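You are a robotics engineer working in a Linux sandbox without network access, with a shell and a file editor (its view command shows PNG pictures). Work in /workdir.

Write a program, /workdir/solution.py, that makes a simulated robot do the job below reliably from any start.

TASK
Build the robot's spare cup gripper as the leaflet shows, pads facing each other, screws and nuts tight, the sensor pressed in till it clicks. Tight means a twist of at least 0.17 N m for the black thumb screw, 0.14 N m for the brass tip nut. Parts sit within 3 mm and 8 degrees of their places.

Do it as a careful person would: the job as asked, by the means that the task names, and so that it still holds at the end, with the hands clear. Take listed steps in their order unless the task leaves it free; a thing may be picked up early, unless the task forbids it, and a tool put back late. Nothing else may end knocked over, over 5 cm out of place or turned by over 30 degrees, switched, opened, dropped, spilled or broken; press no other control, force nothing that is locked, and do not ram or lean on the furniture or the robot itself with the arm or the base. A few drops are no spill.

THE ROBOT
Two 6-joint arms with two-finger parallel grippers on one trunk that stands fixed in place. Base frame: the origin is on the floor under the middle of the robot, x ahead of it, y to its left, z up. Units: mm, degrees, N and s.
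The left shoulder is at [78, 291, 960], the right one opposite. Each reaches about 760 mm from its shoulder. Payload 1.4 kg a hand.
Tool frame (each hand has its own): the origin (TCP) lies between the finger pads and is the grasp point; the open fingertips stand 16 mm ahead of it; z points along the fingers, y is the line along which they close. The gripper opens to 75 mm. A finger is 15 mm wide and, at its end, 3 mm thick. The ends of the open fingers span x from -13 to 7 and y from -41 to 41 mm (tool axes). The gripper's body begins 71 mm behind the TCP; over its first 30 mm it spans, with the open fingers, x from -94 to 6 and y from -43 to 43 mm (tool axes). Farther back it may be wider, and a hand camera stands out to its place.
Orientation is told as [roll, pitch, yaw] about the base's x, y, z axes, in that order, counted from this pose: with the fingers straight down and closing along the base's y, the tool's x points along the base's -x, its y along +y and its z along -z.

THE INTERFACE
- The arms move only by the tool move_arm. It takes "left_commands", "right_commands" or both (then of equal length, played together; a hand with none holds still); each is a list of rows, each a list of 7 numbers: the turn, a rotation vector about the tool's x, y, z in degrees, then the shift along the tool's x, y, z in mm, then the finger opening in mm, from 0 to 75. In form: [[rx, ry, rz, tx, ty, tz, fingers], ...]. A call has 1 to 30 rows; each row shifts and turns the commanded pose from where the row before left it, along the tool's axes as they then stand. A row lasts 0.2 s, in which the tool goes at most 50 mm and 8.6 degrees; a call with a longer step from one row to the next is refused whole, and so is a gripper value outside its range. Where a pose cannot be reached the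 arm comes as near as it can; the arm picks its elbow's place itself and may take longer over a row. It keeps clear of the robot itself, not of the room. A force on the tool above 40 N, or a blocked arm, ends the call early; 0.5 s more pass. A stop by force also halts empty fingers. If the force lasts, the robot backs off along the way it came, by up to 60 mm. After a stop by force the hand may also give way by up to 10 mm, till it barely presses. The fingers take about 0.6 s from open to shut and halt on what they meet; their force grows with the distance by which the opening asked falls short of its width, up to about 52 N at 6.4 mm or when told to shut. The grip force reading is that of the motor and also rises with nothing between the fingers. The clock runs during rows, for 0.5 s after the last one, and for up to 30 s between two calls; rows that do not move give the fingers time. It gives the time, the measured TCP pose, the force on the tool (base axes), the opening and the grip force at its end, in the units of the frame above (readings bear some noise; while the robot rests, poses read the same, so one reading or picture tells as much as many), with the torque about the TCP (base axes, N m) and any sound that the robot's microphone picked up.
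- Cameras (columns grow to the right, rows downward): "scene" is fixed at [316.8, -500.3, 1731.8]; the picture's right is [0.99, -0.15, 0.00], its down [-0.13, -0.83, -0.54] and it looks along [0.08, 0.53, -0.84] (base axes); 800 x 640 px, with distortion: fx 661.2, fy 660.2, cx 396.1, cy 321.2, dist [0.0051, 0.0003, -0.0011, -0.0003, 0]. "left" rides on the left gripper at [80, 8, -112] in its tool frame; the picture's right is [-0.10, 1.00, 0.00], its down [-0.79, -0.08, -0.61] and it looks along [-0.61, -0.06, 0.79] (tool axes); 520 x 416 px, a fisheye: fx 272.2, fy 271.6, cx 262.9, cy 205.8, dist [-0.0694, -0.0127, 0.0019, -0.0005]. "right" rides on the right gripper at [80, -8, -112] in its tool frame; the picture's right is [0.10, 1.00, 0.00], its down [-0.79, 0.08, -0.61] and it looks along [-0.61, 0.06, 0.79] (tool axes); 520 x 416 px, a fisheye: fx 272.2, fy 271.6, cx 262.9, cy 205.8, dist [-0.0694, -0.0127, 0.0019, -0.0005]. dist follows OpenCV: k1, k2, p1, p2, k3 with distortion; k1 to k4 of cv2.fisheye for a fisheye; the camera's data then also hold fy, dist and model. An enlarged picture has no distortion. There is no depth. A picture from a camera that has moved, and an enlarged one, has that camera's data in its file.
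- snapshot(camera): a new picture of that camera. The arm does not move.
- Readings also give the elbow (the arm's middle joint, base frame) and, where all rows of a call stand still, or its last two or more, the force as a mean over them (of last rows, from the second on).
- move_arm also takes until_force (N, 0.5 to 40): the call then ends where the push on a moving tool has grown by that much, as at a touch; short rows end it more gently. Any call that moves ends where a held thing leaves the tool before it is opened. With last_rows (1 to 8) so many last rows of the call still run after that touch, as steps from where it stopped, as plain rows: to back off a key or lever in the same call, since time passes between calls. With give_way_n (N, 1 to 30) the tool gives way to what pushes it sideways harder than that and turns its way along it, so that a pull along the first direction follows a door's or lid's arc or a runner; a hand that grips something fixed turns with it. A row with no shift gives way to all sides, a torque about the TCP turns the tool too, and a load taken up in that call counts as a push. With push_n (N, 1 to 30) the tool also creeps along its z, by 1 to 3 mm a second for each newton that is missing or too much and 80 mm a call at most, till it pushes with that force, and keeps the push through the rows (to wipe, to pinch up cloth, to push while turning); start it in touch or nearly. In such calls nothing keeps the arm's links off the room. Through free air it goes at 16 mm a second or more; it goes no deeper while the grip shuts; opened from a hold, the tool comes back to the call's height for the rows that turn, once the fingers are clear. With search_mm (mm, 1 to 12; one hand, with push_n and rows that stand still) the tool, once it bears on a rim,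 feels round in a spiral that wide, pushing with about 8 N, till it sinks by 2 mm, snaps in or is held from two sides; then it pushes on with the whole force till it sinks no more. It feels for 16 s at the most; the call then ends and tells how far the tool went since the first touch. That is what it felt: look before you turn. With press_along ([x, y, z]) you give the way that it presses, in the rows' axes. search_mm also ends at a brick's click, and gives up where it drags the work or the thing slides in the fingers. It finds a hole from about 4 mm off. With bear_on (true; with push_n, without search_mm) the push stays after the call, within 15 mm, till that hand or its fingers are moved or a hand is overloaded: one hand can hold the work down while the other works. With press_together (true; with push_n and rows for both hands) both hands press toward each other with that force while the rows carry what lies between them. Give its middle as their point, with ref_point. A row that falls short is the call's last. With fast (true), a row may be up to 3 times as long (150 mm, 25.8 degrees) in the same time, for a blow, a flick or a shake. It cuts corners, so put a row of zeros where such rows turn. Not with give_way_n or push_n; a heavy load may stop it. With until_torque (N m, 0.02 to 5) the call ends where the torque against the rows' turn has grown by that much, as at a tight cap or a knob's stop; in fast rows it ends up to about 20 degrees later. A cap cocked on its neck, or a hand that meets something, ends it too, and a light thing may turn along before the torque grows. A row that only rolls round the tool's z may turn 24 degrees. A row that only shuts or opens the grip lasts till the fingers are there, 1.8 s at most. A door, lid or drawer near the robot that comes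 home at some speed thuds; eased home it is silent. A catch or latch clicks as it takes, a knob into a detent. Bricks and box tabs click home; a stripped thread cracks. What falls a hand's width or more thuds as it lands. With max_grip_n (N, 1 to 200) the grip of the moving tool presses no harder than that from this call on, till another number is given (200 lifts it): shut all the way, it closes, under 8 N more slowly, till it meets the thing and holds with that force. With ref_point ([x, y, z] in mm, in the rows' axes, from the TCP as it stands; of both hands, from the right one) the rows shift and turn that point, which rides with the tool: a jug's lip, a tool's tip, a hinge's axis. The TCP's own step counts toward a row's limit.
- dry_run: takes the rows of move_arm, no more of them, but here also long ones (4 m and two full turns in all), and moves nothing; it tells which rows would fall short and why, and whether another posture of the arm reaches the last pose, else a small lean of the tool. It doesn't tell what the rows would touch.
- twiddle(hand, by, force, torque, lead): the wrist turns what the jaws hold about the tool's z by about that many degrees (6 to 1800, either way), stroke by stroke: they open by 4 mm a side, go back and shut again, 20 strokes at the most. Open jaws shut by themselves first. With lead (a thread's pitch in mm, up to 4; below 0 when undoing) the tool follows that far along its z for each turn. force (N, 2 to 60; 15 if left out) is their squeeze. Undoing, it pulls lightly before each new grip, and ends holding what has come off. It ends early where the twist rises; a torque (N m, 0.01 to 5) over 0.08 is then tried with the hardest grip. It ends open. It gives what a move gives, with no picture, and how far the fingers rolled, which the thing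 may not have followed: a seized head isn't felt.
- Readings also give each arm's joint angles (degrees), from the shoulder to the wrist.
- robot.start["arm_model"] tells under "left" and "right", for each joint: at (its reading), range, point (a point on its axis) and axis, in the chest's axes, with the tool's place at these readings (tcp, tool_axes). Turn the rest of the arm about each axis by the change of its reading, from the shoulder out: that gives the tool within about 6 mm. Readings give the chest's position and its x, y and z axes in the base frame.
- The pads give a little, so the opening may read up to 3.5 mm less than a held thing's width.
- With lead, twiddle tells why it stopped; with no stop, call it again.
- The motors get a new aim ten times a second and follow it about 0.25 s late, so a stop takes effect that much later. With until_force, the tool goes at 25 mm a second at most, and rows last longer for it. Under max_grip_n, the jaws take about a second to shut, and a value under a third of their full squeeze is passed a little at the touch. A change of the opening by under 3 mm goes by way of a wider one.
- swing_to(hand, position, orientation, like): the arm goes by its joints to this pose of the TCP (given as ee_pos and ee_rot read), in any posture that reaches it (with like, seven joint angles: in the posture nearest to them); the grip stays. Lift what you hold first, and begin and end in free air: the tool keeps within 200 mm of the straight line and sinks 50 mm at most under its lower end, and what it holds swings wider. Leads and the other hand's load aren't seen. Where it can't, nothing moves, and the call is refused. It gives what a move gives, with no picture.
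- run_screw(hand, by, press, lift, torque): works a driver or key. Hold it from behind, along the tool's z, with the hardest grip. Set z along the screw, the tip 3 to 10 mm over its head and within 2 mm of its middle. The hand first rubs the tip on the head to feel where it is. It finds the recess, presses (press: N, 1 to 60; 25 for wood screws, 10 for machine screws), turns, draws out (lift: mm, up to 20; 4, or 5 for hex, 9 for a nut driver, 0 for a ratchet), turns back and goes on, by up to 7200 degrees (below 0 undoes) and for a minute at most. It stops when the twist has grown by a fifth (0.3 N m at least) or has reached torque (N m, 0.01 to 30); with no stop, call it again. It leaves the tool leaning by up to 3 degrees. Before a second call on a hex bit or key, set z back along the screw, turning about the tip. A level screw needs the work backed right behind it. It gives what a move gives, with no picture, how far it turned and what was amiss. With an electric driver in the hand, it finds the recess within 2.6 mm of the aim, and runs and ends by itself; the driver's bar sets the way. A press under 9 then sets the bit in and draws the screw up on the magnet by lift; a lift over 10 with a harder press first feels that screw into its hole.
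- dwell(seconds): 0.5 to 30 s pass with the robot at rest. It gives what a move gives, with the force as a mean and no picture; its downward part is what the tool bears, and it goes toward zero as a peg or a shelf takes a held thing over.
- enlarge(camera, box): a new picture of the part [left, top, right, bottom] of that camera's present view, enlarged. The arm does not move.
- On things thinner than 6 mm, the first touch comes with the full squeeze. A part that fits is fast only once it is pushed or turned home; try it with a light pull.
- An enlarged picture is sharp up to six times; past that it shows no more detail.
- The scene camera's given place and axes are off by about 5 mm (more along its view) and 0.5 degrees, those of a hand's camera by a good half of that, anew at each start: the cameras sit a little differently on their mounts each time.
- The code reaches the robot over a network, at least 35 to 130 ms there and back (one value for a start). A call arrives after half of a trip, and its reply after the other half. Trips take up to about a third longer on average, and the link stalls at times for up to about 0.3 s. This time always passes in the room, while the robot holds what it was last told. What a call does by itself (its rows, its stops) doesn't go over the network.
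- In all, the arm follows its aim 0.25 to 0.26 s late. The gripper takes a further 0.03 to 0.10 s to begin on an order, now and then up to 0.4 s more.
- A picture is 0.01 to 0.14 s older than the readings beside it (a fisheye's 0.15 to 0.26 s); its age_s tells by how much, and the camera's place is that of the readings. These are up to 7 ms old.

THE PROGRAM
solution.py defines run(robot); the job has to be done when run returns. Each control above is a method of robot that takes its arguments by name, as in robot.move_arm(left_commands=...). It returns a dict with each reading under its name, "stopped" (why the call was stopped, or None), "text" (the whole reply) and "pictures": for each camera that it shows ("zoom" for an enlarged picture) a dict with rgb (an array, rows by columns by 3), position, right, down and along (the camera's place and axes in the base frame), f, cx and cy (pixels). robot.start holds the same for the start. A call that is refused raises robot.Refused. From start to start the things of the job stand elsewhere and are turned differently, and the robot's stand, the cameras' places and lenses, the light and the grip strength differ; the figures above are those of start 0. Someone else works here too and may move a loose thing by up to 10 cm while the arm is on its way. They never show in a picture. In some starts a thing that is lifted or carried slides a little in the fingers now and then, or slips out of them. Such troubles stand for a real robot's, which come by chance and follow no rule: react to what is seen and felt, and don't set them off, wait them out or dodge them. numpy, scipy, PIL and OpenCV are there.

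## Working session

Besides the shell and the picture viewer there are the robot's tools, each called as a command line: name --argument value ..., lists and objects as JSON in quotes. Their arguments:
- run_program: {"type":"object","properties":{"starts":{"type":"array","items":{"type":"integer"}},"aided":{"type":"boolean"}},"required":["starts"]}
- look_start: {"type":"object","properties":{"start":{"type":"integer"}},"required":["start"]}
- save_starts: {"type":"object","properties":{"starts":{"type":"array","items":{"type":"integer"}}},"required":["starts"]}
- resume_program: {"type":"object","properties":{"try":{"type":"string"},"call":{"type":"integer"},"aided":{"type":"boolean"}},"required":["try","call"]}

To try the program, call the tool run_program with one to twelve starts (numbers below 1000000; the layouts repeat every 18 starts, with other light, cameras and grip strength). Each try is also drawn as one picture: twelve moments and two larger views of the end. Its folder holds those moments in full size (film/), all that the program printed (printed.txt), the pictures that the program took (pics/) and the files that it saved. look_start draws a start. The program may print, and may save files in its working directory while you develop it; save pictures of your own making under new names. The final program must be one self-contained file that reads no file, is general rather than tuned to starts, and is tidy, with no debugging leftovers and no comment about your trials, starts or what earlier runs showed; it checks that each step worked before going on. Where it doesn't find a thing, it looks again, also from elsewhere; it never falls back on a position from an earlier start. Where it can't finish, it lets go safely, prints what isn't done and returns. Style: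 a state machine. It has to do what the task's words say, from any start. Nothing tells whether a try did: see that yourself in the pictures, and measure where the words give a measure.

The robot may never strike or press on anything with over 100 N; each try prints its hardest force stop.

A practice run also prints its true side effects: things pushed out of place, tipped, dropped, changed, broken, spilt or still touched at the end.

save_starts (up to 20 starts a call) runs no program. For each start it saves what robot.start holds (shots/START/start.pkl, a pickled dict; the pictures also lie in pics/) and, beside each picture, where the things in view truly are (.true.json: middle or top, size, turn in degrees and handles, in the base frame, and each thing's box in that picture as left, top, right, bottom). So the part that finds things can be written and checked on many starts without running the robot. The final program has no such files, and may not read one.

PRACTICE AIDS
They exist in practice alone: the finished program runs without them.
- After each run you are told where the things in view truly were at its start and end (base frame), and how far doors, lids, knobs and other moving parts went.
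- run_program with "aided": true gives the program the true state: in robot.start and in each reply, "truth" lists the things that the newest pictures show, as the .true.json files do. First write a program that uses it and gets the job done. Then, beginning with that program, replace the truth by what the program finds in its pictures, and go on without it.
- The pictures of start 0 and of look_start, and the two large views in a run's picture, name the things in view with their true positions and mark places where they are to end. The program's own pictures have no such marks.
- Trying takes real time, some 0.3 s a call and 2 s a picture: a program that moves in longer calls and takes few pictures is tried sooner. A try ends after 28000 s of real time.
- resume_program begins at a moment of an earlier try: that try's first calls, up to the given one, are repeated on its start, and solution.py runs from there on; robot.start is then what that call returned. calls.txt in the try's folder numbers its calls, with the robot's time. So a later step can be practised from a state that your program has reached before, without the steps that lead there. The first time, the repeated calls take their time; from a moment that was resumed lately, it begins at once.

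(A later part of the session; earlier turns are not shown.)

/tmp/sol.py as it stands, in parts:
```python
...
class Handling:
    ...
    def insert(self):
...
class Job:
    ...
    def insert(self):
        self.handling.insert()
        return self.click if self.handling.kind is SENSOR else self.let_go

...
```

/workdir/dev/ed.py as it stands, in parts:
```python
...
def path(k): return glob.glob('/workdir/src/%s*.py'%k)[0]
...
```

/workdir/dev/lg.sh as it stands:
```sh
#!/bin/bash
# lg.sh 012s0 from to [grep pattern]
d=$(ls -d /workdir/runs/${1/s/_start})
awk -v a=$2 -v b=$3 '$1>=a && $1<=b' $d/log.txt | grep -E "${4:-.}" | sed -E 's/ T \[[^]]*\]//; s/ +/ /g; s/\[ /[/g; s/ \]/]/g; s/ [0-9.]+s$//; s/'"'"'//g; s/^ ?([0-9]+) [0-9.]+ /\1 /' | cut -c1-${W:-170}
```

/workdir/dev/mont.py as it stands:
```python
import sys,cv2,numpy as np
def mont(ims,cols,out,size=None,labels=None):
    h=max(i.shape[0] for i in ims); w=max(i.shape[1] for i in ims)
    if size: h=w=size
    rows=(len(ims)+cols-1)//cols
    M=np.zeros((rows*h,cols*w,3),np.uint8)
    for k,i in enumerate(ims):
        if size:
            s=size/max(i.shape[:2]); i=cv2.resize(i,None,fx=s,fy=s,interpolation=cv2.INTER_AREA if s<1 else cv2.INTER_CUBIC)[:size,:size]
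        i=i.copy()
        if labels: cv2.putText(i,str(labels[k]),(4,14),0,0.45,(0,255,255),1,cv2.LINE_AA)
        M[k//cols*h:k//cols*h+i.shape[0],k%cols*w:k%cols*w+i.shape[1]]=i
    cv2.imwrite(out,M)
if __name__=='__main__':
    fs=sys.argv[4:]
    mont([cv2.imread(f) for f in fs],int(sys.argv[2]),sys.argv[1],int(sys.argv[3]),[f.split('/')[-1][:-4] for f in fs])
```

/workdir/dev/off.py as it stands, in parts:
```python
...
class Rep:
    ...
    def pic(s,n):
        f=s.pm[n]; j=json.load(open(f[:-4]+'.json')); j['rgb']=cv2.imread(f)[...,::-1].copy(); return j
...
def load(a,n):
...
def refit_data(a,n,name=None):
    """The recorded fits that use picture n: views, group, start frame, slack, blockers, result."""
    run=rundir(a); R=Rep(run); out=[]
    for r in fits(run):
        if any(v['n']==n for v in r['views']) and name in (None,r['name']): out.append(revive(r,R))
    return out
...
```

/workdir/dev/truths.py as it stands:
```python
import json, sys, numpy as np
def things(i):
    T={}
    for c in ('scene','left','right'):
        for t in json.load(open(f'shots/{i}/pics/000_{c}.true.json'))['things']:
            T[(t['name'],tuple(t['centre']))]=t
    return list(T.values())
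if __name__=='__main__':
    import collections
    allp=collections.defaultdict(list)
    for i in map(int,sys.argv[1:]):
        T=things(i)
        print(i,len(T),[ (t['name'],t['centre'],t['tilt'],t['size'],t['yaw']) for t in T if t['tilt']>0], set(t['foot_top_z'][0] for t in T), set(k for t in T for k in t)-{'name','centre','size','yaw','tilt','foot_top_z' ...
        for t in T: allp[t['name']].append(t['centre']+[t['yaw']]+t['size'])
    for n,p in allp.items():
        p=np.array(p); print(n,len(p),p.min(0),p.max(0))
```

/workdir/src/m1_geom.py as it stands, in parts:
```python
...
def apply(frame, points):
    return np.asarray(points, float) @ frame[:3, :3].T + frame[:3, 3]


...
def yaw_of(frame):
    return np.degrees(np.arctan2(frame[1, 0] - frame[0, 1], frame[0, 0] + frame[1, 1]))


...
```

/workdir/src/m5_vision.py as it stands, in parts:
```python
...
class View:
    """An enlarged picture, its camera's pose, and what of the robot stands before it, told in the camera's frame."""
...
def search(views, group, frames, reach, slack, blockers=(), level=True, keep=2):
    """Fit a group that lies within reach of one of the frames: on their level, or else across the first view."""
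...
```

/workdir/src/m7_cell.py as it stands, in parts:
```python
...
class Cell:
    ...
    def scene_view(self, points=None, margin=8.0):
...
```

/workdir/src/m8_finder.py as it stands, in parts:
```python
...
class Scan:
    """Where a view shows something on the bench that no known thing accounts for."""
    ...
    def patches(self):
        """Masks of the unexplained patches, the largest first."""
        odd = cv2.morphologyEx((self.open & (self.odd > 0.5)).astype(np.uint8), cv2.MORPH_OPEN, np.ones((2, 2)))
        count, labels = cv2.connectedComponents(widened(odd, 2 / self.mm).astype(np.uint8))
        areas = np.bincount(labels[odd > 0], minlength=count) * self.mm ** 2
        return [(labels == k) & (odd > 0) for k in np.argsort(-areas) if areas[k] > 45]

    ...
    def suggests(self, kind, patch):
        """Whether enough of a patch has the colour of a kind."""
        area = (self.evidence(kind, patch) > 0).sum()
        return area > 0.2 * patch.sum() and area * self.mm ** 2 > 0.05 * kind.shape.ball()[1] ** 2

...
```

```bash
cd /workdir && sed -n 60,330p src/m4_parts.py
```

```text
    shape.cone(3, 2, 2, 0)
    return shape


def cover_shape():
    shape, outer = Shape("cover"), rect(-114, 114, -28, 28, 8)
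    shape.rim(outer, 0.2)
    shape.rim(outer, 6)
    shape.rim(circle(5), 6)
    for side in (1, -1):
        window = side * rect(42, 74, -8.4, 8.4)
        shape.rim(window, 6)
        shape.rim(window, 0.2)
        shape.rim(circle(3.4, 102 * side), 6)
        shape.rim(circle(3.25, 86 * side, -17 * side), 6)
        shape.pierced(side * np.maximum(outer, (0, -28)), window, 0, 6)
    return shape


def screw_shape():
    shape = Shape("thumb screw")
    for radius, z0, z1 in ((2.65, 0.6, 14), (5.95, 14, 25), (11.95, 25, 35.2)):
        shape.barrel(radius, z0, z1)
        shape.rim(circle(radius), z0)
    shape.rim(circle(11.95), 35.2)
    shape.block(circle(10.75, count=20), 35, 36)
    return shape


def sensor_shape():
    shape = Shape("sensor")
    for radius, z0, z1 in ((4.6, 0, 5), (11, 5, 16.8)):
        shape.barrel(radius, z0, z1)
        shape.rim(circle(radius), z0)
    shape.cone(11, 16.8, 9.55, 19)
    shape.rim(circle(11), 16.8)
    shape.rim(circle(6.55), 19)
    return shape


def finger_shape():
    shape, outer, bore = Shape("finger"), rect(-9.9, 17, -11.85, 11.85), square(12.7)
    half = np.array([(-9.9, 11.85), (17, 11.85), (17, 4.55), (14.5, 4.55), (14.5, 8), (9.95, 8)])
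    shape.rim(np.vstack([half, half[::-1] * (1, -1)]), 56)
    shape.rim(bore, 56)
    shape.rim(bore, 0)
    shape.rim(outer, 0)
    shape.uprights(outer, 0, 56)
    shape.line((17, 4.55, 56), (17, 4.55, 11.2), (17, -4.55, 11.2), (17, -4.55, 56))
    shape.pierced(rect(-9.9, 9.95, -11.85, 11.85), bore, 0, 56)
    shape.block(rect(9, 17, -11.85, 11.85), 0, 11.2)
    for side in (1, -1):
        shape.block(rect(9, 17, 8 * side, 11.85 * side), 0, 56)
        shape.block(rect(14.5, 17, 4.55 * side, 11.85 * side), 0, 56)
    return shape


def pad_shape():
    shape, face = Shape("pad"), np.array([(0, 15.9), (7.35, 15.9), (3.9, 0), (7.35, -15.9), (0, -15.9)])
    shape.rim(face, 0)
    shape.rim(face, 45)
    shape.uprights(face, 0, 45)
    for side in (1, -1):
        shape.block(np.vstack([face[:3], [(0, -0.2), (3.9, -0.2)]]) * (1, side), 0, 45)
    shape.box(rect(-7.35, -3.8, -7.57, 7.57), 0.8, 44.2)
    shape.box(rect(-4, 0.1, -4.05, 4.05), 0.8, 44.2)
    return shape


def plate_shape():
    shape, outer, bore = Shape("tip plate"), rect(-10, 20, -12, 12, 3), square(13)
    for outline, z in itertools.product((outer, bore), (0, 9)):
        shape.rim(outline, z)
    for x, y in grid((-7, 17), (-9, 9)):
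        shape.barrels.append((np.array([x, y]), 3, 0, 9))
    shape.pierced(outer, bore, 0, 9)
    return shape


def nut_shape():
    shape = Shape("tip nut")
    for radius, z0, z1 in ((8.2, 0, 4.1), (10.85, 4.1, 13)):
        shape.barrel(radius, z0, z1)
        shape.rim(circle(radius), z0)
    shape.rim(circle(10.85), 13)
    shape.block(circle(9.8, count=20), 12.8, 13.7)
    shape.rim(circle(3.95), 13.7)
    shape.rim(circle(3.95), 0)
    return shape


@functools.lru_cache(None)
def jaws_shape(opening):
    """The robot's own fingers, in the tool's frame."""
    jaw, tip = Shape("jaw"), [(5.7, 0, 15.8), (5.7, 2.85, 15.8), (-5.35, 2.85, 16), (-5.35, 0, 16)]
    waist = [(6, 0, 3.1), (6, 7.75, -12.35), (-24.4, 7.75, -12.35), (-16.9, 0, 3.1)]
    root = [(6, 3.2, -50), (6, 23.4, -50), (-52, 23.4, -50), (-57.5, 2.95, -42)]
    jaw.line(root[3], waist[3], tip[3], tip[0], tip[1], waist[1], root[1])
    jaw.hull(tip + waist)
    jaw.hull(waist + root)
    jaw.hull(root + list(grid((6, -80), (3, 25), (-54,))))
    jaw.hull(grid((6, -94), (2, 25), (-54, -72)))
    shape = Shape("jaws")
    shape.add(jaw, flat(y=opening / 2))
    shape.add(jaw, np.diag([1.0, -1, 1, 1]) @ flat(y=opening / 2))
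    shape.hull(grid((6, -94), (-45, 45), (-68, -100)))
    return shape


@functools.lru_cache(None)
def wrist_shape():
    """What rides behind the fingers: the motors, and the camera on its stalk."""
    shape = Shape("wrist")
    shape.block(circle(31, -44, count=8), -140, -100)
    shape.block(circle(48, -44, count=8), -205, -135)
    shape.block(rect(-20, 85, -14, 14), -134, -116)
    shape.hull([(x, y, z) for x, z in ((90, -102), (68, -119), (85, -142), (108, -124)) for y in (-23, 23)])
    return shape


def board_shape():
    shape, outer = Shape("board"), rect(-125, 125, -60, 60, 3)
    shape.block(outer, 0, 16)
    shape.rim(outer, 0)
    for outline in [outer] + BOARD_HOLES:
        shape.rim(outline, 16)
    return shape


def cradle_shape():
    shape = Shape("cradle")
    shape.block(rect(-100, 100, -8, 8), -12, -0.5)
    for x in (-30, 30):
        shape.block(rect(x - 5, x + 5, -34, 34), -12, -0.5)
    return shape


def leaflet_shape():
    shape = Shape("leaflet")
    face = [(-211, 0, 2), (211, 0, 2), (211, -151.5, 264), (-211, -151.5, 264)]
    shape.line(*face, face[0])
    shape.hull(face + [(x, y - 5, z - 2) for x, y, z in face])
    shape.block(rect(-211, 211, -190, -5), 0, 2)
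    return shape


class Kind:
    """One sort of part.

    colour: its hue against the table's, how far that may stray, and its darkest and lightest tone.
    turns: how many turns about its axis look alike (0: it is round). flips: it looks alike upside down.
    grips: for each, the point that the pads close on, their heading, the width, and how far behind
    the fingertips that point may lie. rough_grips will only do for fetching it: it turns as the jaws close.
    """

    def __init__(self, shape, count, weight_centre, colour, grips, rough_grips=(), turns=1, flips=False):
        self.name, self.shape, self.count, self.colour = shape.name, shape, count, colour
        self.grips, self.rough_grips = grips, list(rough_grips)
        self.weight_centre = np.array(weight_centre, float)
        self.height = shape.corners()[:, 2].max()
        self.round = turns == 0
        self.turns = turns
        self.alike = [flat(yaw=yaw) for yaw in np.arange(0, 360, 360 / (turns or 24))]
        if flips:
            self.alike += [turned @ flat(z=self.height) @ spin(x=180) for turned in self.alike]
        self.alike = np.array(self.alike)

    def rests(self):
        """The poses in which it can lie on a level face, centred over the origin, each with its angle of tipping."""
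        corners, rests = self.shape.corners(), []
        for down in np.vstack([-UP, UP, np.unique(ConvexHull(corners).equations[:, :3].round(3), axis=0)]):
            down = unit((norm(down[:2]), 0, down[2]) if self.round or self.turns > 2 else down)
            axis = np.cross(down, -UP)
            frame = spin(*unit(axis if norm(axis) > 1e-6 else (0, 1, 0)) * np.degrees(np.arccos(-down[2])))
            points, weight = apply(frame, corners), apply(frame, self.weight_centre)
            floor = points[:, 2].min()
            foot = cv2.convexHull(points[points[:, 2] < floor + 0.9, :2].astype(np.float32))
            tipping = np.degrees(np.arctan2(cv2.pointPolygonTest(foot, tuple(weight[:2]), True), weight[2] - floor))
            if not rests or tipping > 10 and all((self.alike[:, :3, :3] @ rest[2, :3] @ down).min() > -0.99 for rest, _ in rests):
                rests.append((self.grounded(frame), tipping))
        return rests

    def grounded(self, frame):
        """This pose, shifted till the part is centred over the origin and touches its level."""
        return shifted(frame, -np.r_[apply(frame, self.shape.ball()[0])[:2], apply(frame, self.shape.corners())[:, 2].min()])

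    def yaws(self, rest, pitch):
        """The turns of a resting part about the vertical that differ from one another."""
        if abs(rest[2, 2]) < 0.99:
            return np.arange(0, 360, pitch)
        return np.arange(0, 360 / self.turns if self.turns else 1, pitch)

    def nearest(self, frame, other):
        """Of the poses that look like frame, the one that is turned least from the other."""
        choices = frame @ self.alike
        best = choices[np.argmax(np.einsum("nij,ij->n", choices[:, :3, :3], other[:3, :3]))]
        return best @ flat(yaw=yaw_of(inv(best) @ other)) if self.round else best


DOWEL_HOLES = [(100, 30), (50, 30)]
BOARD_HOLES = ([circle(3.5, *spot) for spot in DOWEL_HOLES + [(100, -32), (40, -32)]] + [circle(5.5, -20, -32)]
               + [rect(x - 8.2, x + 8.2, y - 16.5, y + 16.5) for x, y in ((-35, 30), (-95, 5))])
BRASS, ORANGE, BLUE, WOOD = (92, 25, -9, 9), (55, 25, -9, 9), (222, 20, -9, 9), (105, 35, 0.3, 9)
STEEL, WHITE, GREY, BLACK = (217, 45, -9, 9), (217, 45, -0.1, 9), (217, 45, -0.8, 1), (265, 95, -9, 0.35)

HOUSING, CRADLE, LEAFLET = housing_shape(), cradle_shape(), leaflet_shape()
BOARD = Kind(board_shape(), 1, (0, 0, 8), WOOD, [])
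PINION = Kind(pinion_shape(), 1, (0, 0, 4.5), BRASS,
              [((0, 0, 5.5), heading, 20, (3.5, 2, 0.5)) for heading in (0, 22.5, 45, 67.5)], turns=4, flips=True)
RACK = Kind(rack_shape(), 2, (12.5, 5, 23.5), STEEL,
            [((0, 0, z), heading, 12, (9,)) for z in (68, 45) for heading in (0, 90)],
            [((0, 0, z), heading, 16, (9,)) for z in (68, 45) for heading in (25, 65, 115, 155)])
DOWEL = Kind(dowel_shape(), 2, (0, 0, 13), STEEL, [((0, 0, 21), 0, 6, (6, 4, 2, 0.7))], turns=0, flips=True)
COVER = Kind(cover_shape(), 1, (0, 0, 3), BLUE, [((x, 0, 3.5), 0, 56, (6, 3, 1.5, -0.2)) for x in (0, 12, 24)], turns=2)
SCREW = Kind(screw_shape(), 2, (0, 0, 25), BLACK, [((0, 0, 30.5), 0, 24, (3, 1.5, 0))], turns=0)
SENSOR = Kind(sensor_shape(), 1, (0, 0, 11.5), BLACK, [((0, 0, 13), 0, 22, (3.5, 2))], turns=0)
FINGER = Kind(finger_shape(), 2, (3, 0, 27), WHITE,
              [((3.5, 0, z), heading, width, (9, 5)) for z in (44, 28, 12) for heading, width in ((0, 24), (90, 27))],
              [((3.5, 0, z), heading, 33, (9, 2)) for z in (48, 28) for heading in (22, 68, 112, 158)])
PAD = Kind(pad_shape(), 2, (0.5, 0, 22.5), ORANGE, [((3.7, 0, 34), 0, 32, (9, 4, 0))],
           [((0, 0, 38), heading, 15 + abs(heading - 90) // 4, (9, 2)) for heading in (55, 72, 90, 108, 125)], flips=True)
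PLATE = Kind(plate_shape(), 2, (6.5, 0, 4.5), GREY,
             [((5, 0, 4.5), heading, width, (2.5, 1, -0.5)) for heading, width in ((0, 24), (90, 30))],
             [((5, 0, 4.5), heading, 35, (2, 0.5)) for heading in (22, 68, 112, 158)], flips=True)
NUT = Kind(nut_shape(), 2, (0, 0, 7.5), BRASS, [((0, 0, 9), 0, 22, (6, 4, 2))], turns=0)
KINDS = [PINION, RACK, DOWEL, COVER, SCREW, SENSOR, FINGER, PAD, PLATE, NUT]
THREADED = [SCREW, NUT]


class Seat:
    """Where one part goes: its place on the housing, or on the part in another seat.

    Heights over that place: the part comes in sideways above top, has to pass a close fit at each of the entries,
    and is let go at rest. A screw or nut rests on its thread, and the cover slides down its dowels by itself.
    """

    def __init__(self, kind, place, entries, base=None, top=0.0, rest=0.0):
        self.kind, self.place, self.entries, self.base = kind, place, entries, base
        self.top, self.rest = max(top, entries[0]), rest
        self.part, self.fastened = None, False

    def root(self):
        return self.base.root() if self.base else self

    def home(self, housing):
        """Where the part belongs, with the racks in their places."""
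        return (self.base.home(housing) if self.base else housing) @ self.place

    def frame(self, housing):
        return (self.base.part.frame if self.base else housing) @ self.place


def leaflet_steps():
    """The seats, step by step as the leaflet lists them; within a step the order is free."""
    ends = flat(), flat(yaw=180)
    racks = [Seat(RACK, end @ flat(-58, -0.1, -10), [10]) for end in ends]
    fingers = [Seat(FINGER, flat(z=18.2), [63], rack, top=75) for rack in racks]
    return [[Seat(PINION, flat(z=-9.8), [9])],
            racks,
            [Seat(DOWEL, end @ flat(-86, 17, -10), [10]) for end in ends],
            [Seat(COVER, flat(), [71, 16], top=83, rest=6)],
            [Seat(SCREW, end @ flat(-102, 0, -8), [14], rest=6.2) for end in ends],
            [Seat(SENSOR, flat(z=1), [5])],
            fingers,
            [Seat(PAD, flat(17.3, 0, 10.2), [46], finger) for finger in fingers],
            [Seat(PLATE, flat(z=74.2), [7], rack, top=19) for rack in racks],
            [Seat(NUT, flat(z=83.2), [10], rack, rest=7.3) for rack in racks]]
```

```bash
cd /workdir/dev && cat > e0.py <<'E'
from off import *
job,nm,R=load('038s149',104); c=job.cell
print(m.apply(m.inv(c.housing),(323,-397,740)), c.housing[:3,3], m.yaw_of(c.housing))
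import json
# ranges of all parts in the housing frame over all layouts
sys.path.insert(0,'.')
import os; os.chdir('/workdir')
from truths import things
S=sorted(int(d) for d in os.listdir('shots'))
print(S)
seen=set()
for i in S:
    if i%18 in seen: continue
    seen.add(i%18)
    T=things(i); names=sorted(set(t['name'] for t in T))
    H=[t for t in T if 'housing' in t['name'] or 'stand' in t['name']]
    if i==S[0]: print(names,H)
E
python e0.py
```

```text
[-497.47  159.28  -70.  ] [480.31 101.1  810.  ] 90.22671955042742
[0, 1, 2, 3, 4, 5, 6, 7, 8, 9, 10, 11, 12, 13, 14, 15, 16, 17, 18, 19, 20, 27, 33, 38, 45, 51]
['black thumb screw', 'blue cover', 'brass pinion', 'brass tip nut', 'cup sensor', 'grey tip plate', 'jaw rack', 'orange pad', 'steel dowel', 'white finger'] []
```

```bash
cd /workdir/dev && python sf.py 038s149 3 600 r13:16 r882:883 >/dev/null; ls /workdir/dev
```

```text
__pycache__
build.py
cal_005_start0.pkl
cal_005_start18.pkl
calobj_005_start0.pkl
calobj_005_start18.pkl
d_b.py
d_bl.py
d_bl2.py
d_cal.py
d_cal2.py
d_chk.py
d_col.py
d_dip.py
d_dry.py
d_dry2.py
d_el.py
d_el2.py
d_el3.py
d_fing.py
d_fing2.py
d_fr.py
d_fr2.py
d_fr3.py
d_gr.py
d_house.py
d_kn.py
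d_parts.py
d_sim.py
d_st.py
d_tw.py
d_x.py
dims.py
dryD.pkl
e0.py
e1.py
ed.py
emu.py
fingP.pkl
found_104.pkl
found_105.pkl
found_107.pkl
found_92.pkl
found_93.pkl
found_94.pkl
found_96.pkl
found_99.pkl
h1.py
harness.py
hk.sh
lay.py
leaf.py
lg.sh
mont.py
off.py
rs.sh
sf.py
show7.py
sol_collect.py
summ.py
t0.py
t1.py
t_find.py
t_id.py
t_plan.py
t_str.py
truths.py
util.py
```

View /workdir/view/m.png

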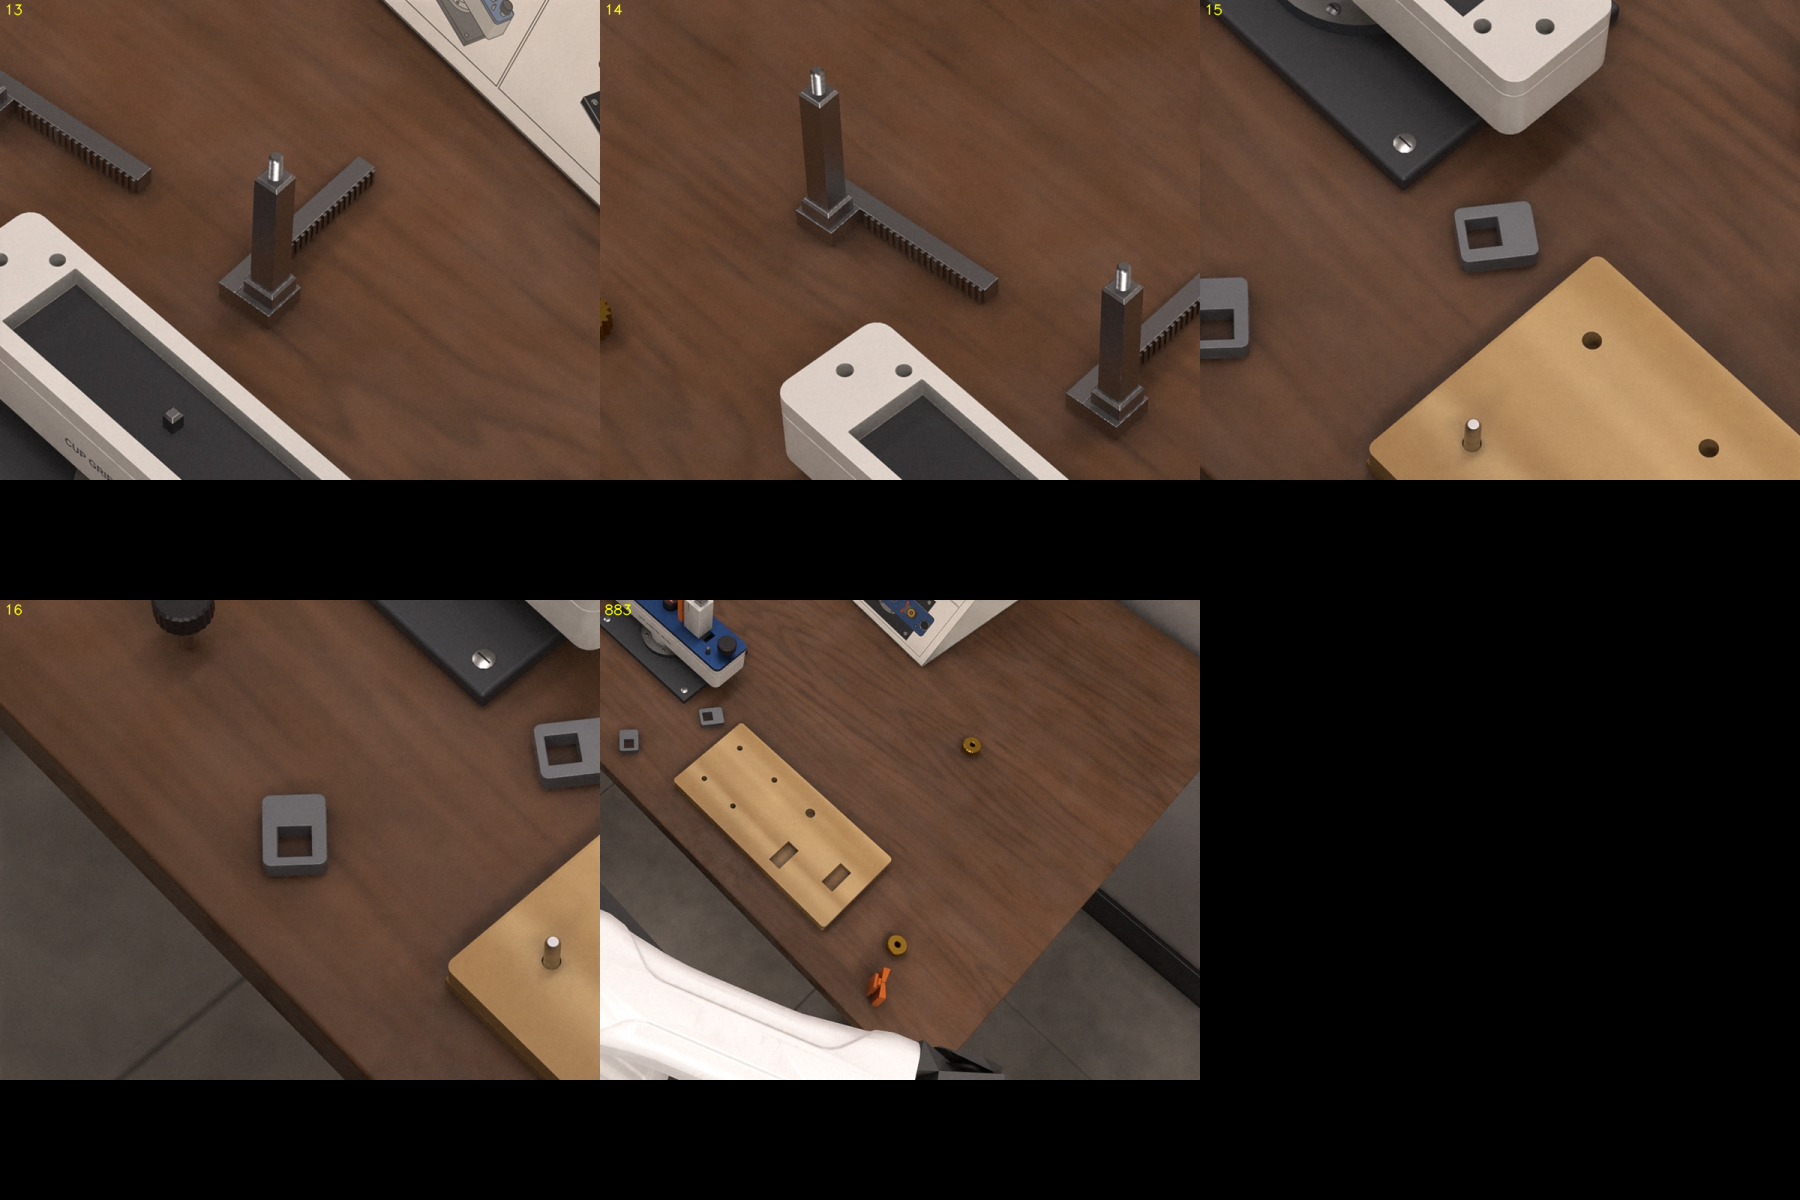

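```bash
cd /workdir/dev && cat > e0.py <<'E'
from off import *
from mont import mont
job,nm,R=load('038s149',882); c=job.cell
print(nm,R.n,[a.joints for a in c.arms],[a.parked for a in c.arms])
for a in c.arms: a.joints=a.parked.copy(); a.trim=np.eye(4)
R.n=882
area=c.area(-580,-180)
c.lens['rgb']=np.zeros((640,800,0))
v=c.scene_view(area); s=m.Scan(c,v,area.mean(0))
im=cv2.resize(v.rgb[...,::-1],s.size[::-1]); im2=im.copy(); im2[~s.open]//=3
ims=[im,im2]
r=refit_data('038s149',98)[0]; v0=r['views'][0]
job,nm,R=load('038s149',104); c=job.cell
v=m.View(R.pic(95),v0.camera,v0.screens); s=m.Scan(c,v,m.apply(c.housing,(-400,90,-70)))
im=cv2.resize(v.rgb[...,::-1],s.size[::-1]); im2=im.copy(); im2[~s.open]//=3
ims+=[im2,cv2.cvtColor(((s.odd+1)*127).astype(np.uint8),cv2.COLOR_GRAY2BGR)]
for p in s.patches(): print(p.sum(),np.argwhere(p).mean(0),np.median(s.hue[p]),s.suggests(m.PAD,p))
mont(ims,2,'/workdir/view/m.png',600,['']*4)
E
python e0.py; W=200 ./lg.sh 038s149 880 915 | grep -v "fit "
```

```text
take_stock 881 [array([-34.64, -17.43, 115.87,  71.47,  90.24,   0.4 ]), array([ 34.21,  54.84,  45.97,  55.72,  57.7 , -48.15])] [array([-35., -18., 116.,  72.,  90.,   0.]), array([-60., -18., 116.,  72.,  90.,   0.])]
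3636 [ 54.01 166.2 ] 48.4041 True
152 [422.43  34.88] 57.186676 True
108 [460.96 396.33] 57.340824 True
98 [ 15.01 191.03] -135.45853 False
91 [ 24.42 101.74] -133.24258 False
72 [458.92  48.9 ] 57.89691 True
881 STATE take_stock real 1386 cpu 125
882 r 26 swing<park [154.3 -462.2 989.6] F [0.9 -1.1 0.6] op 38.0 0.2 
886 STATE look_closer pad real 1394 cpu 126
887 l 27 swing<travel [482.8 69.1 951.5] F [-3.4 2.2 0.] op 74.8 0.1 
889 l 19 swing<travel [379.9 93. 947.3] F [-1.8 0.2 -0.8] op 74.8 0.0 
892 l 15 swing<park [211.8 406.3 990.7] F [1.1 0.2 1.2] op 74.8 0.1 
893 r 24 swing<travel [508.9 -67.1 951.1] F [-3.7 -2.5 -1.6] op 74.9 0.1 
895 r 14 swing<travel [379.8 -103.5 943.4] F [2.3 2.3 0.7] op 74.9 0.0 
897 r 18 swing<park [153.3 -460.3 989.3] F [0.6 -1.2 0.7] op 74.9 0.1 
898 l 17 swing<travel [548.3 246.6 963.2] F [-3.7 1.1 -1.4] op 74.8 0.0 
900 l 8 swing<travel [438.2 269.3 956.4] F [-0.5 -0.3 -1.3] op 74.8 0.0 
903 l 13 swing<park [211.4 408.8 991.8] F [1. 1.1 1.8] op 74.8 0.1 
904 r 19 swing<travel [543.3 -250.8 956.9] F [-3.7 0.5 -1.5] op 74.9 0.0 
907 r 8 swing<travel [441.7 -268.3 951.9] F [3.6 0.3 0.3] op 74.9 0.0 
911 r 16 swing<park [153.7 -462. 990.2] F [0.4 -0.8 2.2] op 74.9 0.0 
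912 l 16 swing<travel [543.4 428.9 954.3] F [1.3 0.7 1.] op 74.8 0.0 
914 l 15 swing<travel [384.5 493.3 944.1] F [1.9 0.6 0.1] op 74.8 0.1 
915 STATE choose real 1434 cpu 130
915 stock [(tip plate, array([428., -26.]), 0, np.float64(0.74)), (tip plate, array([327., 13.]), 0, np.float64(0.81)), (tip nut, array([380., -383.]), 0, np.float64(0.51)), (tip nut, array([645., -28
915 PRINT Setback: no pad is in sight
915 SETBACK no pad is in sight
915 STATE recover pad real 1434 cpu 130
915 STATE take_stock real 1434 cpu 130
```

View /workdir/view/m.png

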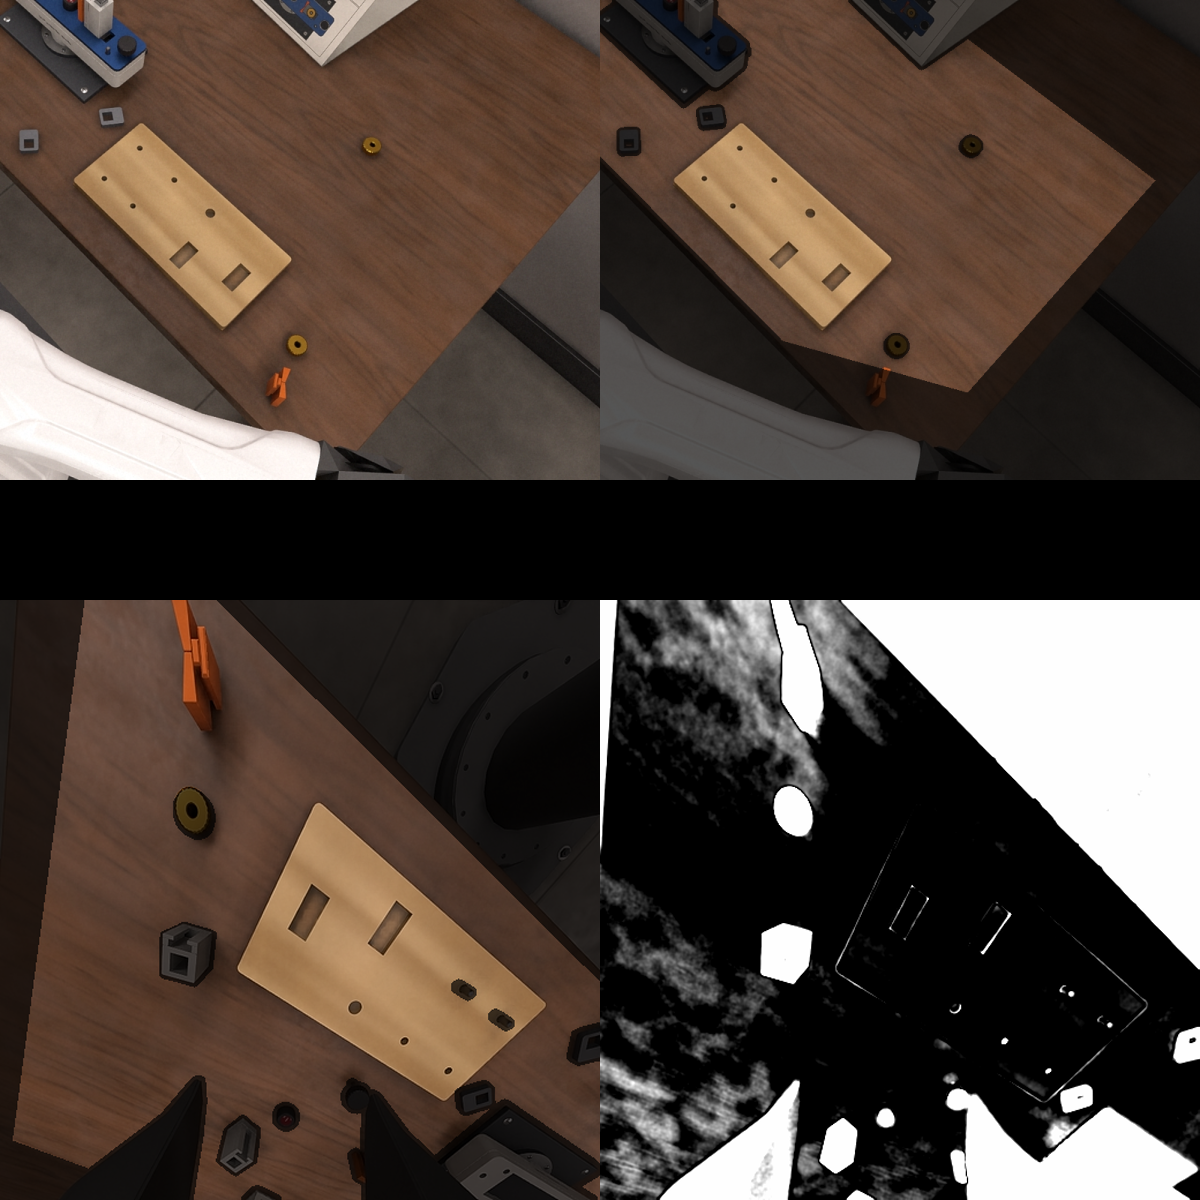

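```bash
cd /workdir && cat > dev/d_slip.py <<'E'
import glob,re,sys
for d in sorted(glob.glob('/workdir/runs/*/log.txt')):
    if d.split('/')[3][:3]<(sys.argv[1] if sys.argv[1:] else '0'): continue
    t0=None; st=''; n=0
    for l in open(d):
        w=l.split()
        if len(w)<4 or not w[0].isdigit(): continue
        if w[2]=='STATE': st=' '.join(w[3:-4])
        if 'set_jaws<close' in l or 'set_jaws<pick' in l: t0=float(w[1]); n+=1
        if ('left the tool' in l and w[2] in 'lr') or (w[2]=='SETBACK' and 'slipped' in l):
            print(d.split('/')[3],w[0],w[1],'grasp',n,'after %.1f s'%(float(w[1])-t0) if t0 else '',st,w[3],w[4],re.search(r'\[.*?\]|$',l)[0],re.search(r'row \d+|$',l)[0])
E
python dev/d_slip.py; W=330 dev/lg.sh 038s160 380 500 "stock|PLAN|SETBACK" | sed 's/array//g; s/np.float64//g'
```

```text
028_start104 822 996.4 grasp 1 after 5.8 s  27 swing<travel [471.7 422.6 952.9] row 14
029_start104 869 1046.4 grasp 2 after 2.5 s  the sensor  
030_start104 1062 1227.8 grasp 6 after 5.7 s insert 23 swing<travel [271.7 388.9 952.6] row 13
030_start104 1293 1449.7 grasp 10 after 42.2 s tighten 12 circle<wind [371.5 355.1 842.9] row 12
030_start104 1354 1517.2 grasp 11 after 49.7 s tighten 12 circle<wind [372.4 354.9 842.5] row 12
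032_start126 554 814.5 grasp 8 after 269.4 s tighten thumb screw 10 circle<stroke_on [482.3  61.2 868.6] row 8
032_start127 554 741.5 grasp 8 after 211.7 s tighten thumb screw 9 circle<stroke_on [486.   98.8 855.4] row 6
032_start127 1235 1548.1 grasp 19 after 139.7 s tighten tip nut 17 circle<stroke_on [480.8 249.7 902.3] row 17
032_start127 1252 1577.3 grasp 19 after 168.9 s recover tip nut 1 relax<withdraw [479.7 249.1 901.6] row 1
032_start127 1272 1623.6 grasp 19 after 215.2 s tighten tip nut 6 circle<stroke_on [478.1 249.7 901.4] row 6
032_start127 1284 1646.3 grasp 19 after 237.9 s tighten tip nut 17 circle<stroke_on [461.7 261.5 905.9] row 9
032_start127 1301 1668.8 grasp 19 after 260.4 s tighten tip nut 17 circle<stroke_on [460.9 263.8 905.2] row 10
032_start127 1318 1693.4 grasp 19 after 285.0 s tighten tip nut 17 circle<stroke_on [481.2 249.5 901.4] row 17
032_start127 1356 1784.5 grasp 19 after 376.1 s tighten tip nut 6 circle<stroke_on [478.3 249.9 902.7] row 6
032_start128 459 417.5 grasp 5 after 5.1 s insert dowel 14 swing<travel [ 434.5 -238.6  871.7] row 11
032_start138 146 151.1 grasp 3 after 7.9 s relay jaw rack the jaw  
032_start138 1507 1583.5 grasp 20 after 4.6 s insert tip plate 19 swing<travel [423.7 -25.  952.4] row 8
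032_start138 1784 1900.7 grasp 23 after 152.1 s tighten tip nut 12 circle<stroke_on [478.2  38.5 920.6] row 12
032_start138 1850 2038.2 grasp 23 after 289.6 s tighten tip nut 12 circle<stroke_on [481.   35.3 919.1] row 9
032_start138 1867 2061.3 grasp 23 after 312.7 s tighten tip nut 12 circle<stroke_on [462.8  55.9 916.8] row 10
038_start145 244 302.2 grasp 6 after 6.8 s offer cover 19 swing<travel [476.5 197.8 924.7] row 18
038_start156 551 835.8 grasp 10 after 2.6 s pick sensor the sensor  
038_start159 167 227.1 grasp 5 after 6.3 s offer jaw rack 30 swing<travel [561.8 327.4 999. ] row 14
038_start160 392 539.1 grasp 10 after 5.5 s offer thumb screw 18 swing<travel [534.6 -66.8 978.4] row 10
382 stock [(finger, ([442., -322.]), 0, (0.81)), (tip nut, ([402., -376.]), 0, (0.52)), (finger, ([448., -169.]), 0, (0.82)), (pad, ([536., -249.]), 0, (0.66)), (tip nut, ([320., 32.]), 0, (0.53)), (tip plate, ([408., -2.]), 0, (0.78)), (th
382 PLAN thumb screw right cost 3.0 lean [35, 35] seat
392 SETBACK the right arm was stopped on its way: stopped in row 10 (right hand): the held thing left the tool; the commanded pose is now the measured one
396 STATE take_stock real 765 cpu 88
403 stock [(finger, ([442., -322.]), 0, (0.81)), (tip nut, ([402., -376.]), 0, (0.52)), (finger, ([448., -169.]), 0, (0.82)), (pad, ([536., -249.]), 0, (0.66)), (tip nut, ([320., 32.]), 0, (0.53)), (tip plate, ([408., -2.]), 0, (0.78)), (pa
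403 PLAN thumb screw right cost 3.7 lean [40, 40] seat
434 stock [(finger, ([442., -322.]), 0, (0.81)), (tip nut, ([402., -376.]), 0, (0.52)), (finger, ([448., -169.]), 0, (0.82)), (pad, ([536., -249.]), 0, (0.66)), (tip nut, ([320., 32.]), 0, (0.53)), (tip plate, ([408., -2.]), 0, (0.78)), (pa
499 stock [(finger, ([442., -322.]), 0, (0.81)), (tip nut, ([402., -376.]), 0, (0.52)), (finger, ([448., -169.]), 0, (0.82)), (pad, ([536., -249.]), 0, (0.66)), (tip nut, ([320., 32.]), 0, (0.53)), (tip plate, ([408., -2.]), 0, (0.78)), (pa
499 SETBACK no arm can bring the thumb screw to its seat
499 STATE take_stock real 931 cpu 101
```

```bash
cd /workdir && cat dev/t_plan.py; grep -h "stock" runs/038_start160/log.txt | sed -n '2p' | sed 's/array//g; s/np.float64//g'
```

```text
import os,sys,time,lay,numpy as np
from off import m
from mb_job import *
def why(cell,seats):
    if not cell.loose(seats[0].kind): return ''
    P=Planner(cell,cell.loose(seats[0].kind),seats); E=np.vstack(P.edges); o=[]
    for n in range(P.ends):
        e=E[E[:,0]==n]; e=e[np.argsort(e[:,3])][:400]; ok=[x for x in e if P.crowding(n,int(x[1]),P.places[n]@P.kind.alike[int(x[2])])<99]
        d={(cell.arms[int(x[1])%2].side[0],round(yaw_of(P.holds[int(x[1])//2].tool@spin(y=180)) if 0 else P.holds[int(x[1])//2].width),int(round(np.sign(-(t:=P.places[n]@P.kind.alike[int(x[2])]@P.holds[int(x[1])//2].tool)[2,0])*(180-tilt_of(t)),-1))) for x in ok}
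        o.append('\n    %s %s yaw %d tilt %d edges %d ok %s'%('part' if n<len(P.parts) else 'seat',P.places[n][:3,3].round(),yaw_of(P.places[n]),tilt_of(P.places[n]),len(e),sorted(d)))
    return ''.join(o)
for l in map(int,sys.argv[1:]):
    cell=lay.cell(l); out=[]; T=time.process_time()
    if l==2: p=cell.loose(COVER)[0]; p.frame=p.frame@flat(z=6)@spin(x=180)
    ST=leaflet_steps(); foresee(cell,ST)
    for k,stp in enumerate(ST):
        for _ in range(7):
            seats=[s for s in stp if not s.part]
            if not seats: break
            t=time.process_time(); mv=(plan_ahead(cell,ST[k+1:]) or plan(cell,seats)) if cell.loose(seats[0].kind) else None
            if mv is None:
                out.append('NONE '+seats[0].kind.name+str(len(cell.loose(seats[0].kind)))+why(cell,seats)); s=seats[0]
                if cell.loose(s.kind): cell.parts.remove(cell.loose(s.kind)[0])
                s.part=Part(s.kind,s.frame(cell.housing),1); s.part.seat=s; cell.parts.append(s.part)
            else:
                q=[mv.arm.chain.inverse(f@mv.hold.tool)[0][0] for f in (mv.start,mv.end)]
                ln=[int(np.sign(-(f@mv.hold.tool)[2,0])*(180-tilt_of(f@mv.hold.tool))) for f in (mv.start,mv.end)]
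                dt=time.process_time()-t
                out.append('%s%s %s c%.1f %d/%d e%d/%d%s'%('' if mv.seat else '*',mv.part.kind.name.split()[-1],mv.arm.side[0],mv.cost,*ln,q[0][2],q[1][2],' %.0fs'%dt if dt>3 else ''))
                mv.part.frame=mv.end; mv.part.outlook=0; s=mv.seat; cell.working=mv.arm
                if s: s.part=mv.part; mv.part.seat=s; mv.part.frame=s.frame(cell.housing)
            if s and s.kind in THREADED:
                r=plan_strokes(cell,s); out.append('NOSTROKE' if r is None else '[%s %d %d]'%(r[0].side[0],180-tilt_of(r[2]),r[3]))
    print('==',l,cell.housing[:2,3].round(),round(yaw_of(cell.housing)),'cpu %.0f'%(time.process_time()-T),'; '.join(o for o in out if os.environ.get('ALL') or 'NO' in o or '*' in o or ('c' in o and float(o.split(' c')[1].split()[0])>7)),flush=True)
  89  107.4 stock [('dowel', ([339., -30.]), 0, 0.0), ('dowel', ([304., -65.]), 0, 0.0), ('cover', ([683., 282.]), 0, (0.73)), ('finger', ([ 442., -322.]), 0, (0.81)), ('tip nut', ([ 402., -376.]), 0, (0.52)), ('finger', ([ 448., -169.]), 0, (0.82)), ('pad', ([ 536., -249.]), 0, (0.66)), ('tip nut', ([320.,  32.]), 0, (0.53)), ('tip plate', ([408.,  -2.]), 0, (0.78)), ('thumb screw', ([639., -98.]), 0, (0.69)), ('jaw rack', ([701., 160.]), 0, (0.69)), ('jaw rack', ([726., -63.]), 0, (0.61)), ('pad', ([485.,  96.]), 0, (0.79)), ('tip plate', ([393.,  90.]), 0, (0.75)), ('thumb screw', ([707.,  91.]), 0, (0.63)), ('pinion', ([558., 162.]), 0, (0.75)), ('sensor', ([ 497., -107.]), 0, (0.74))]
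```

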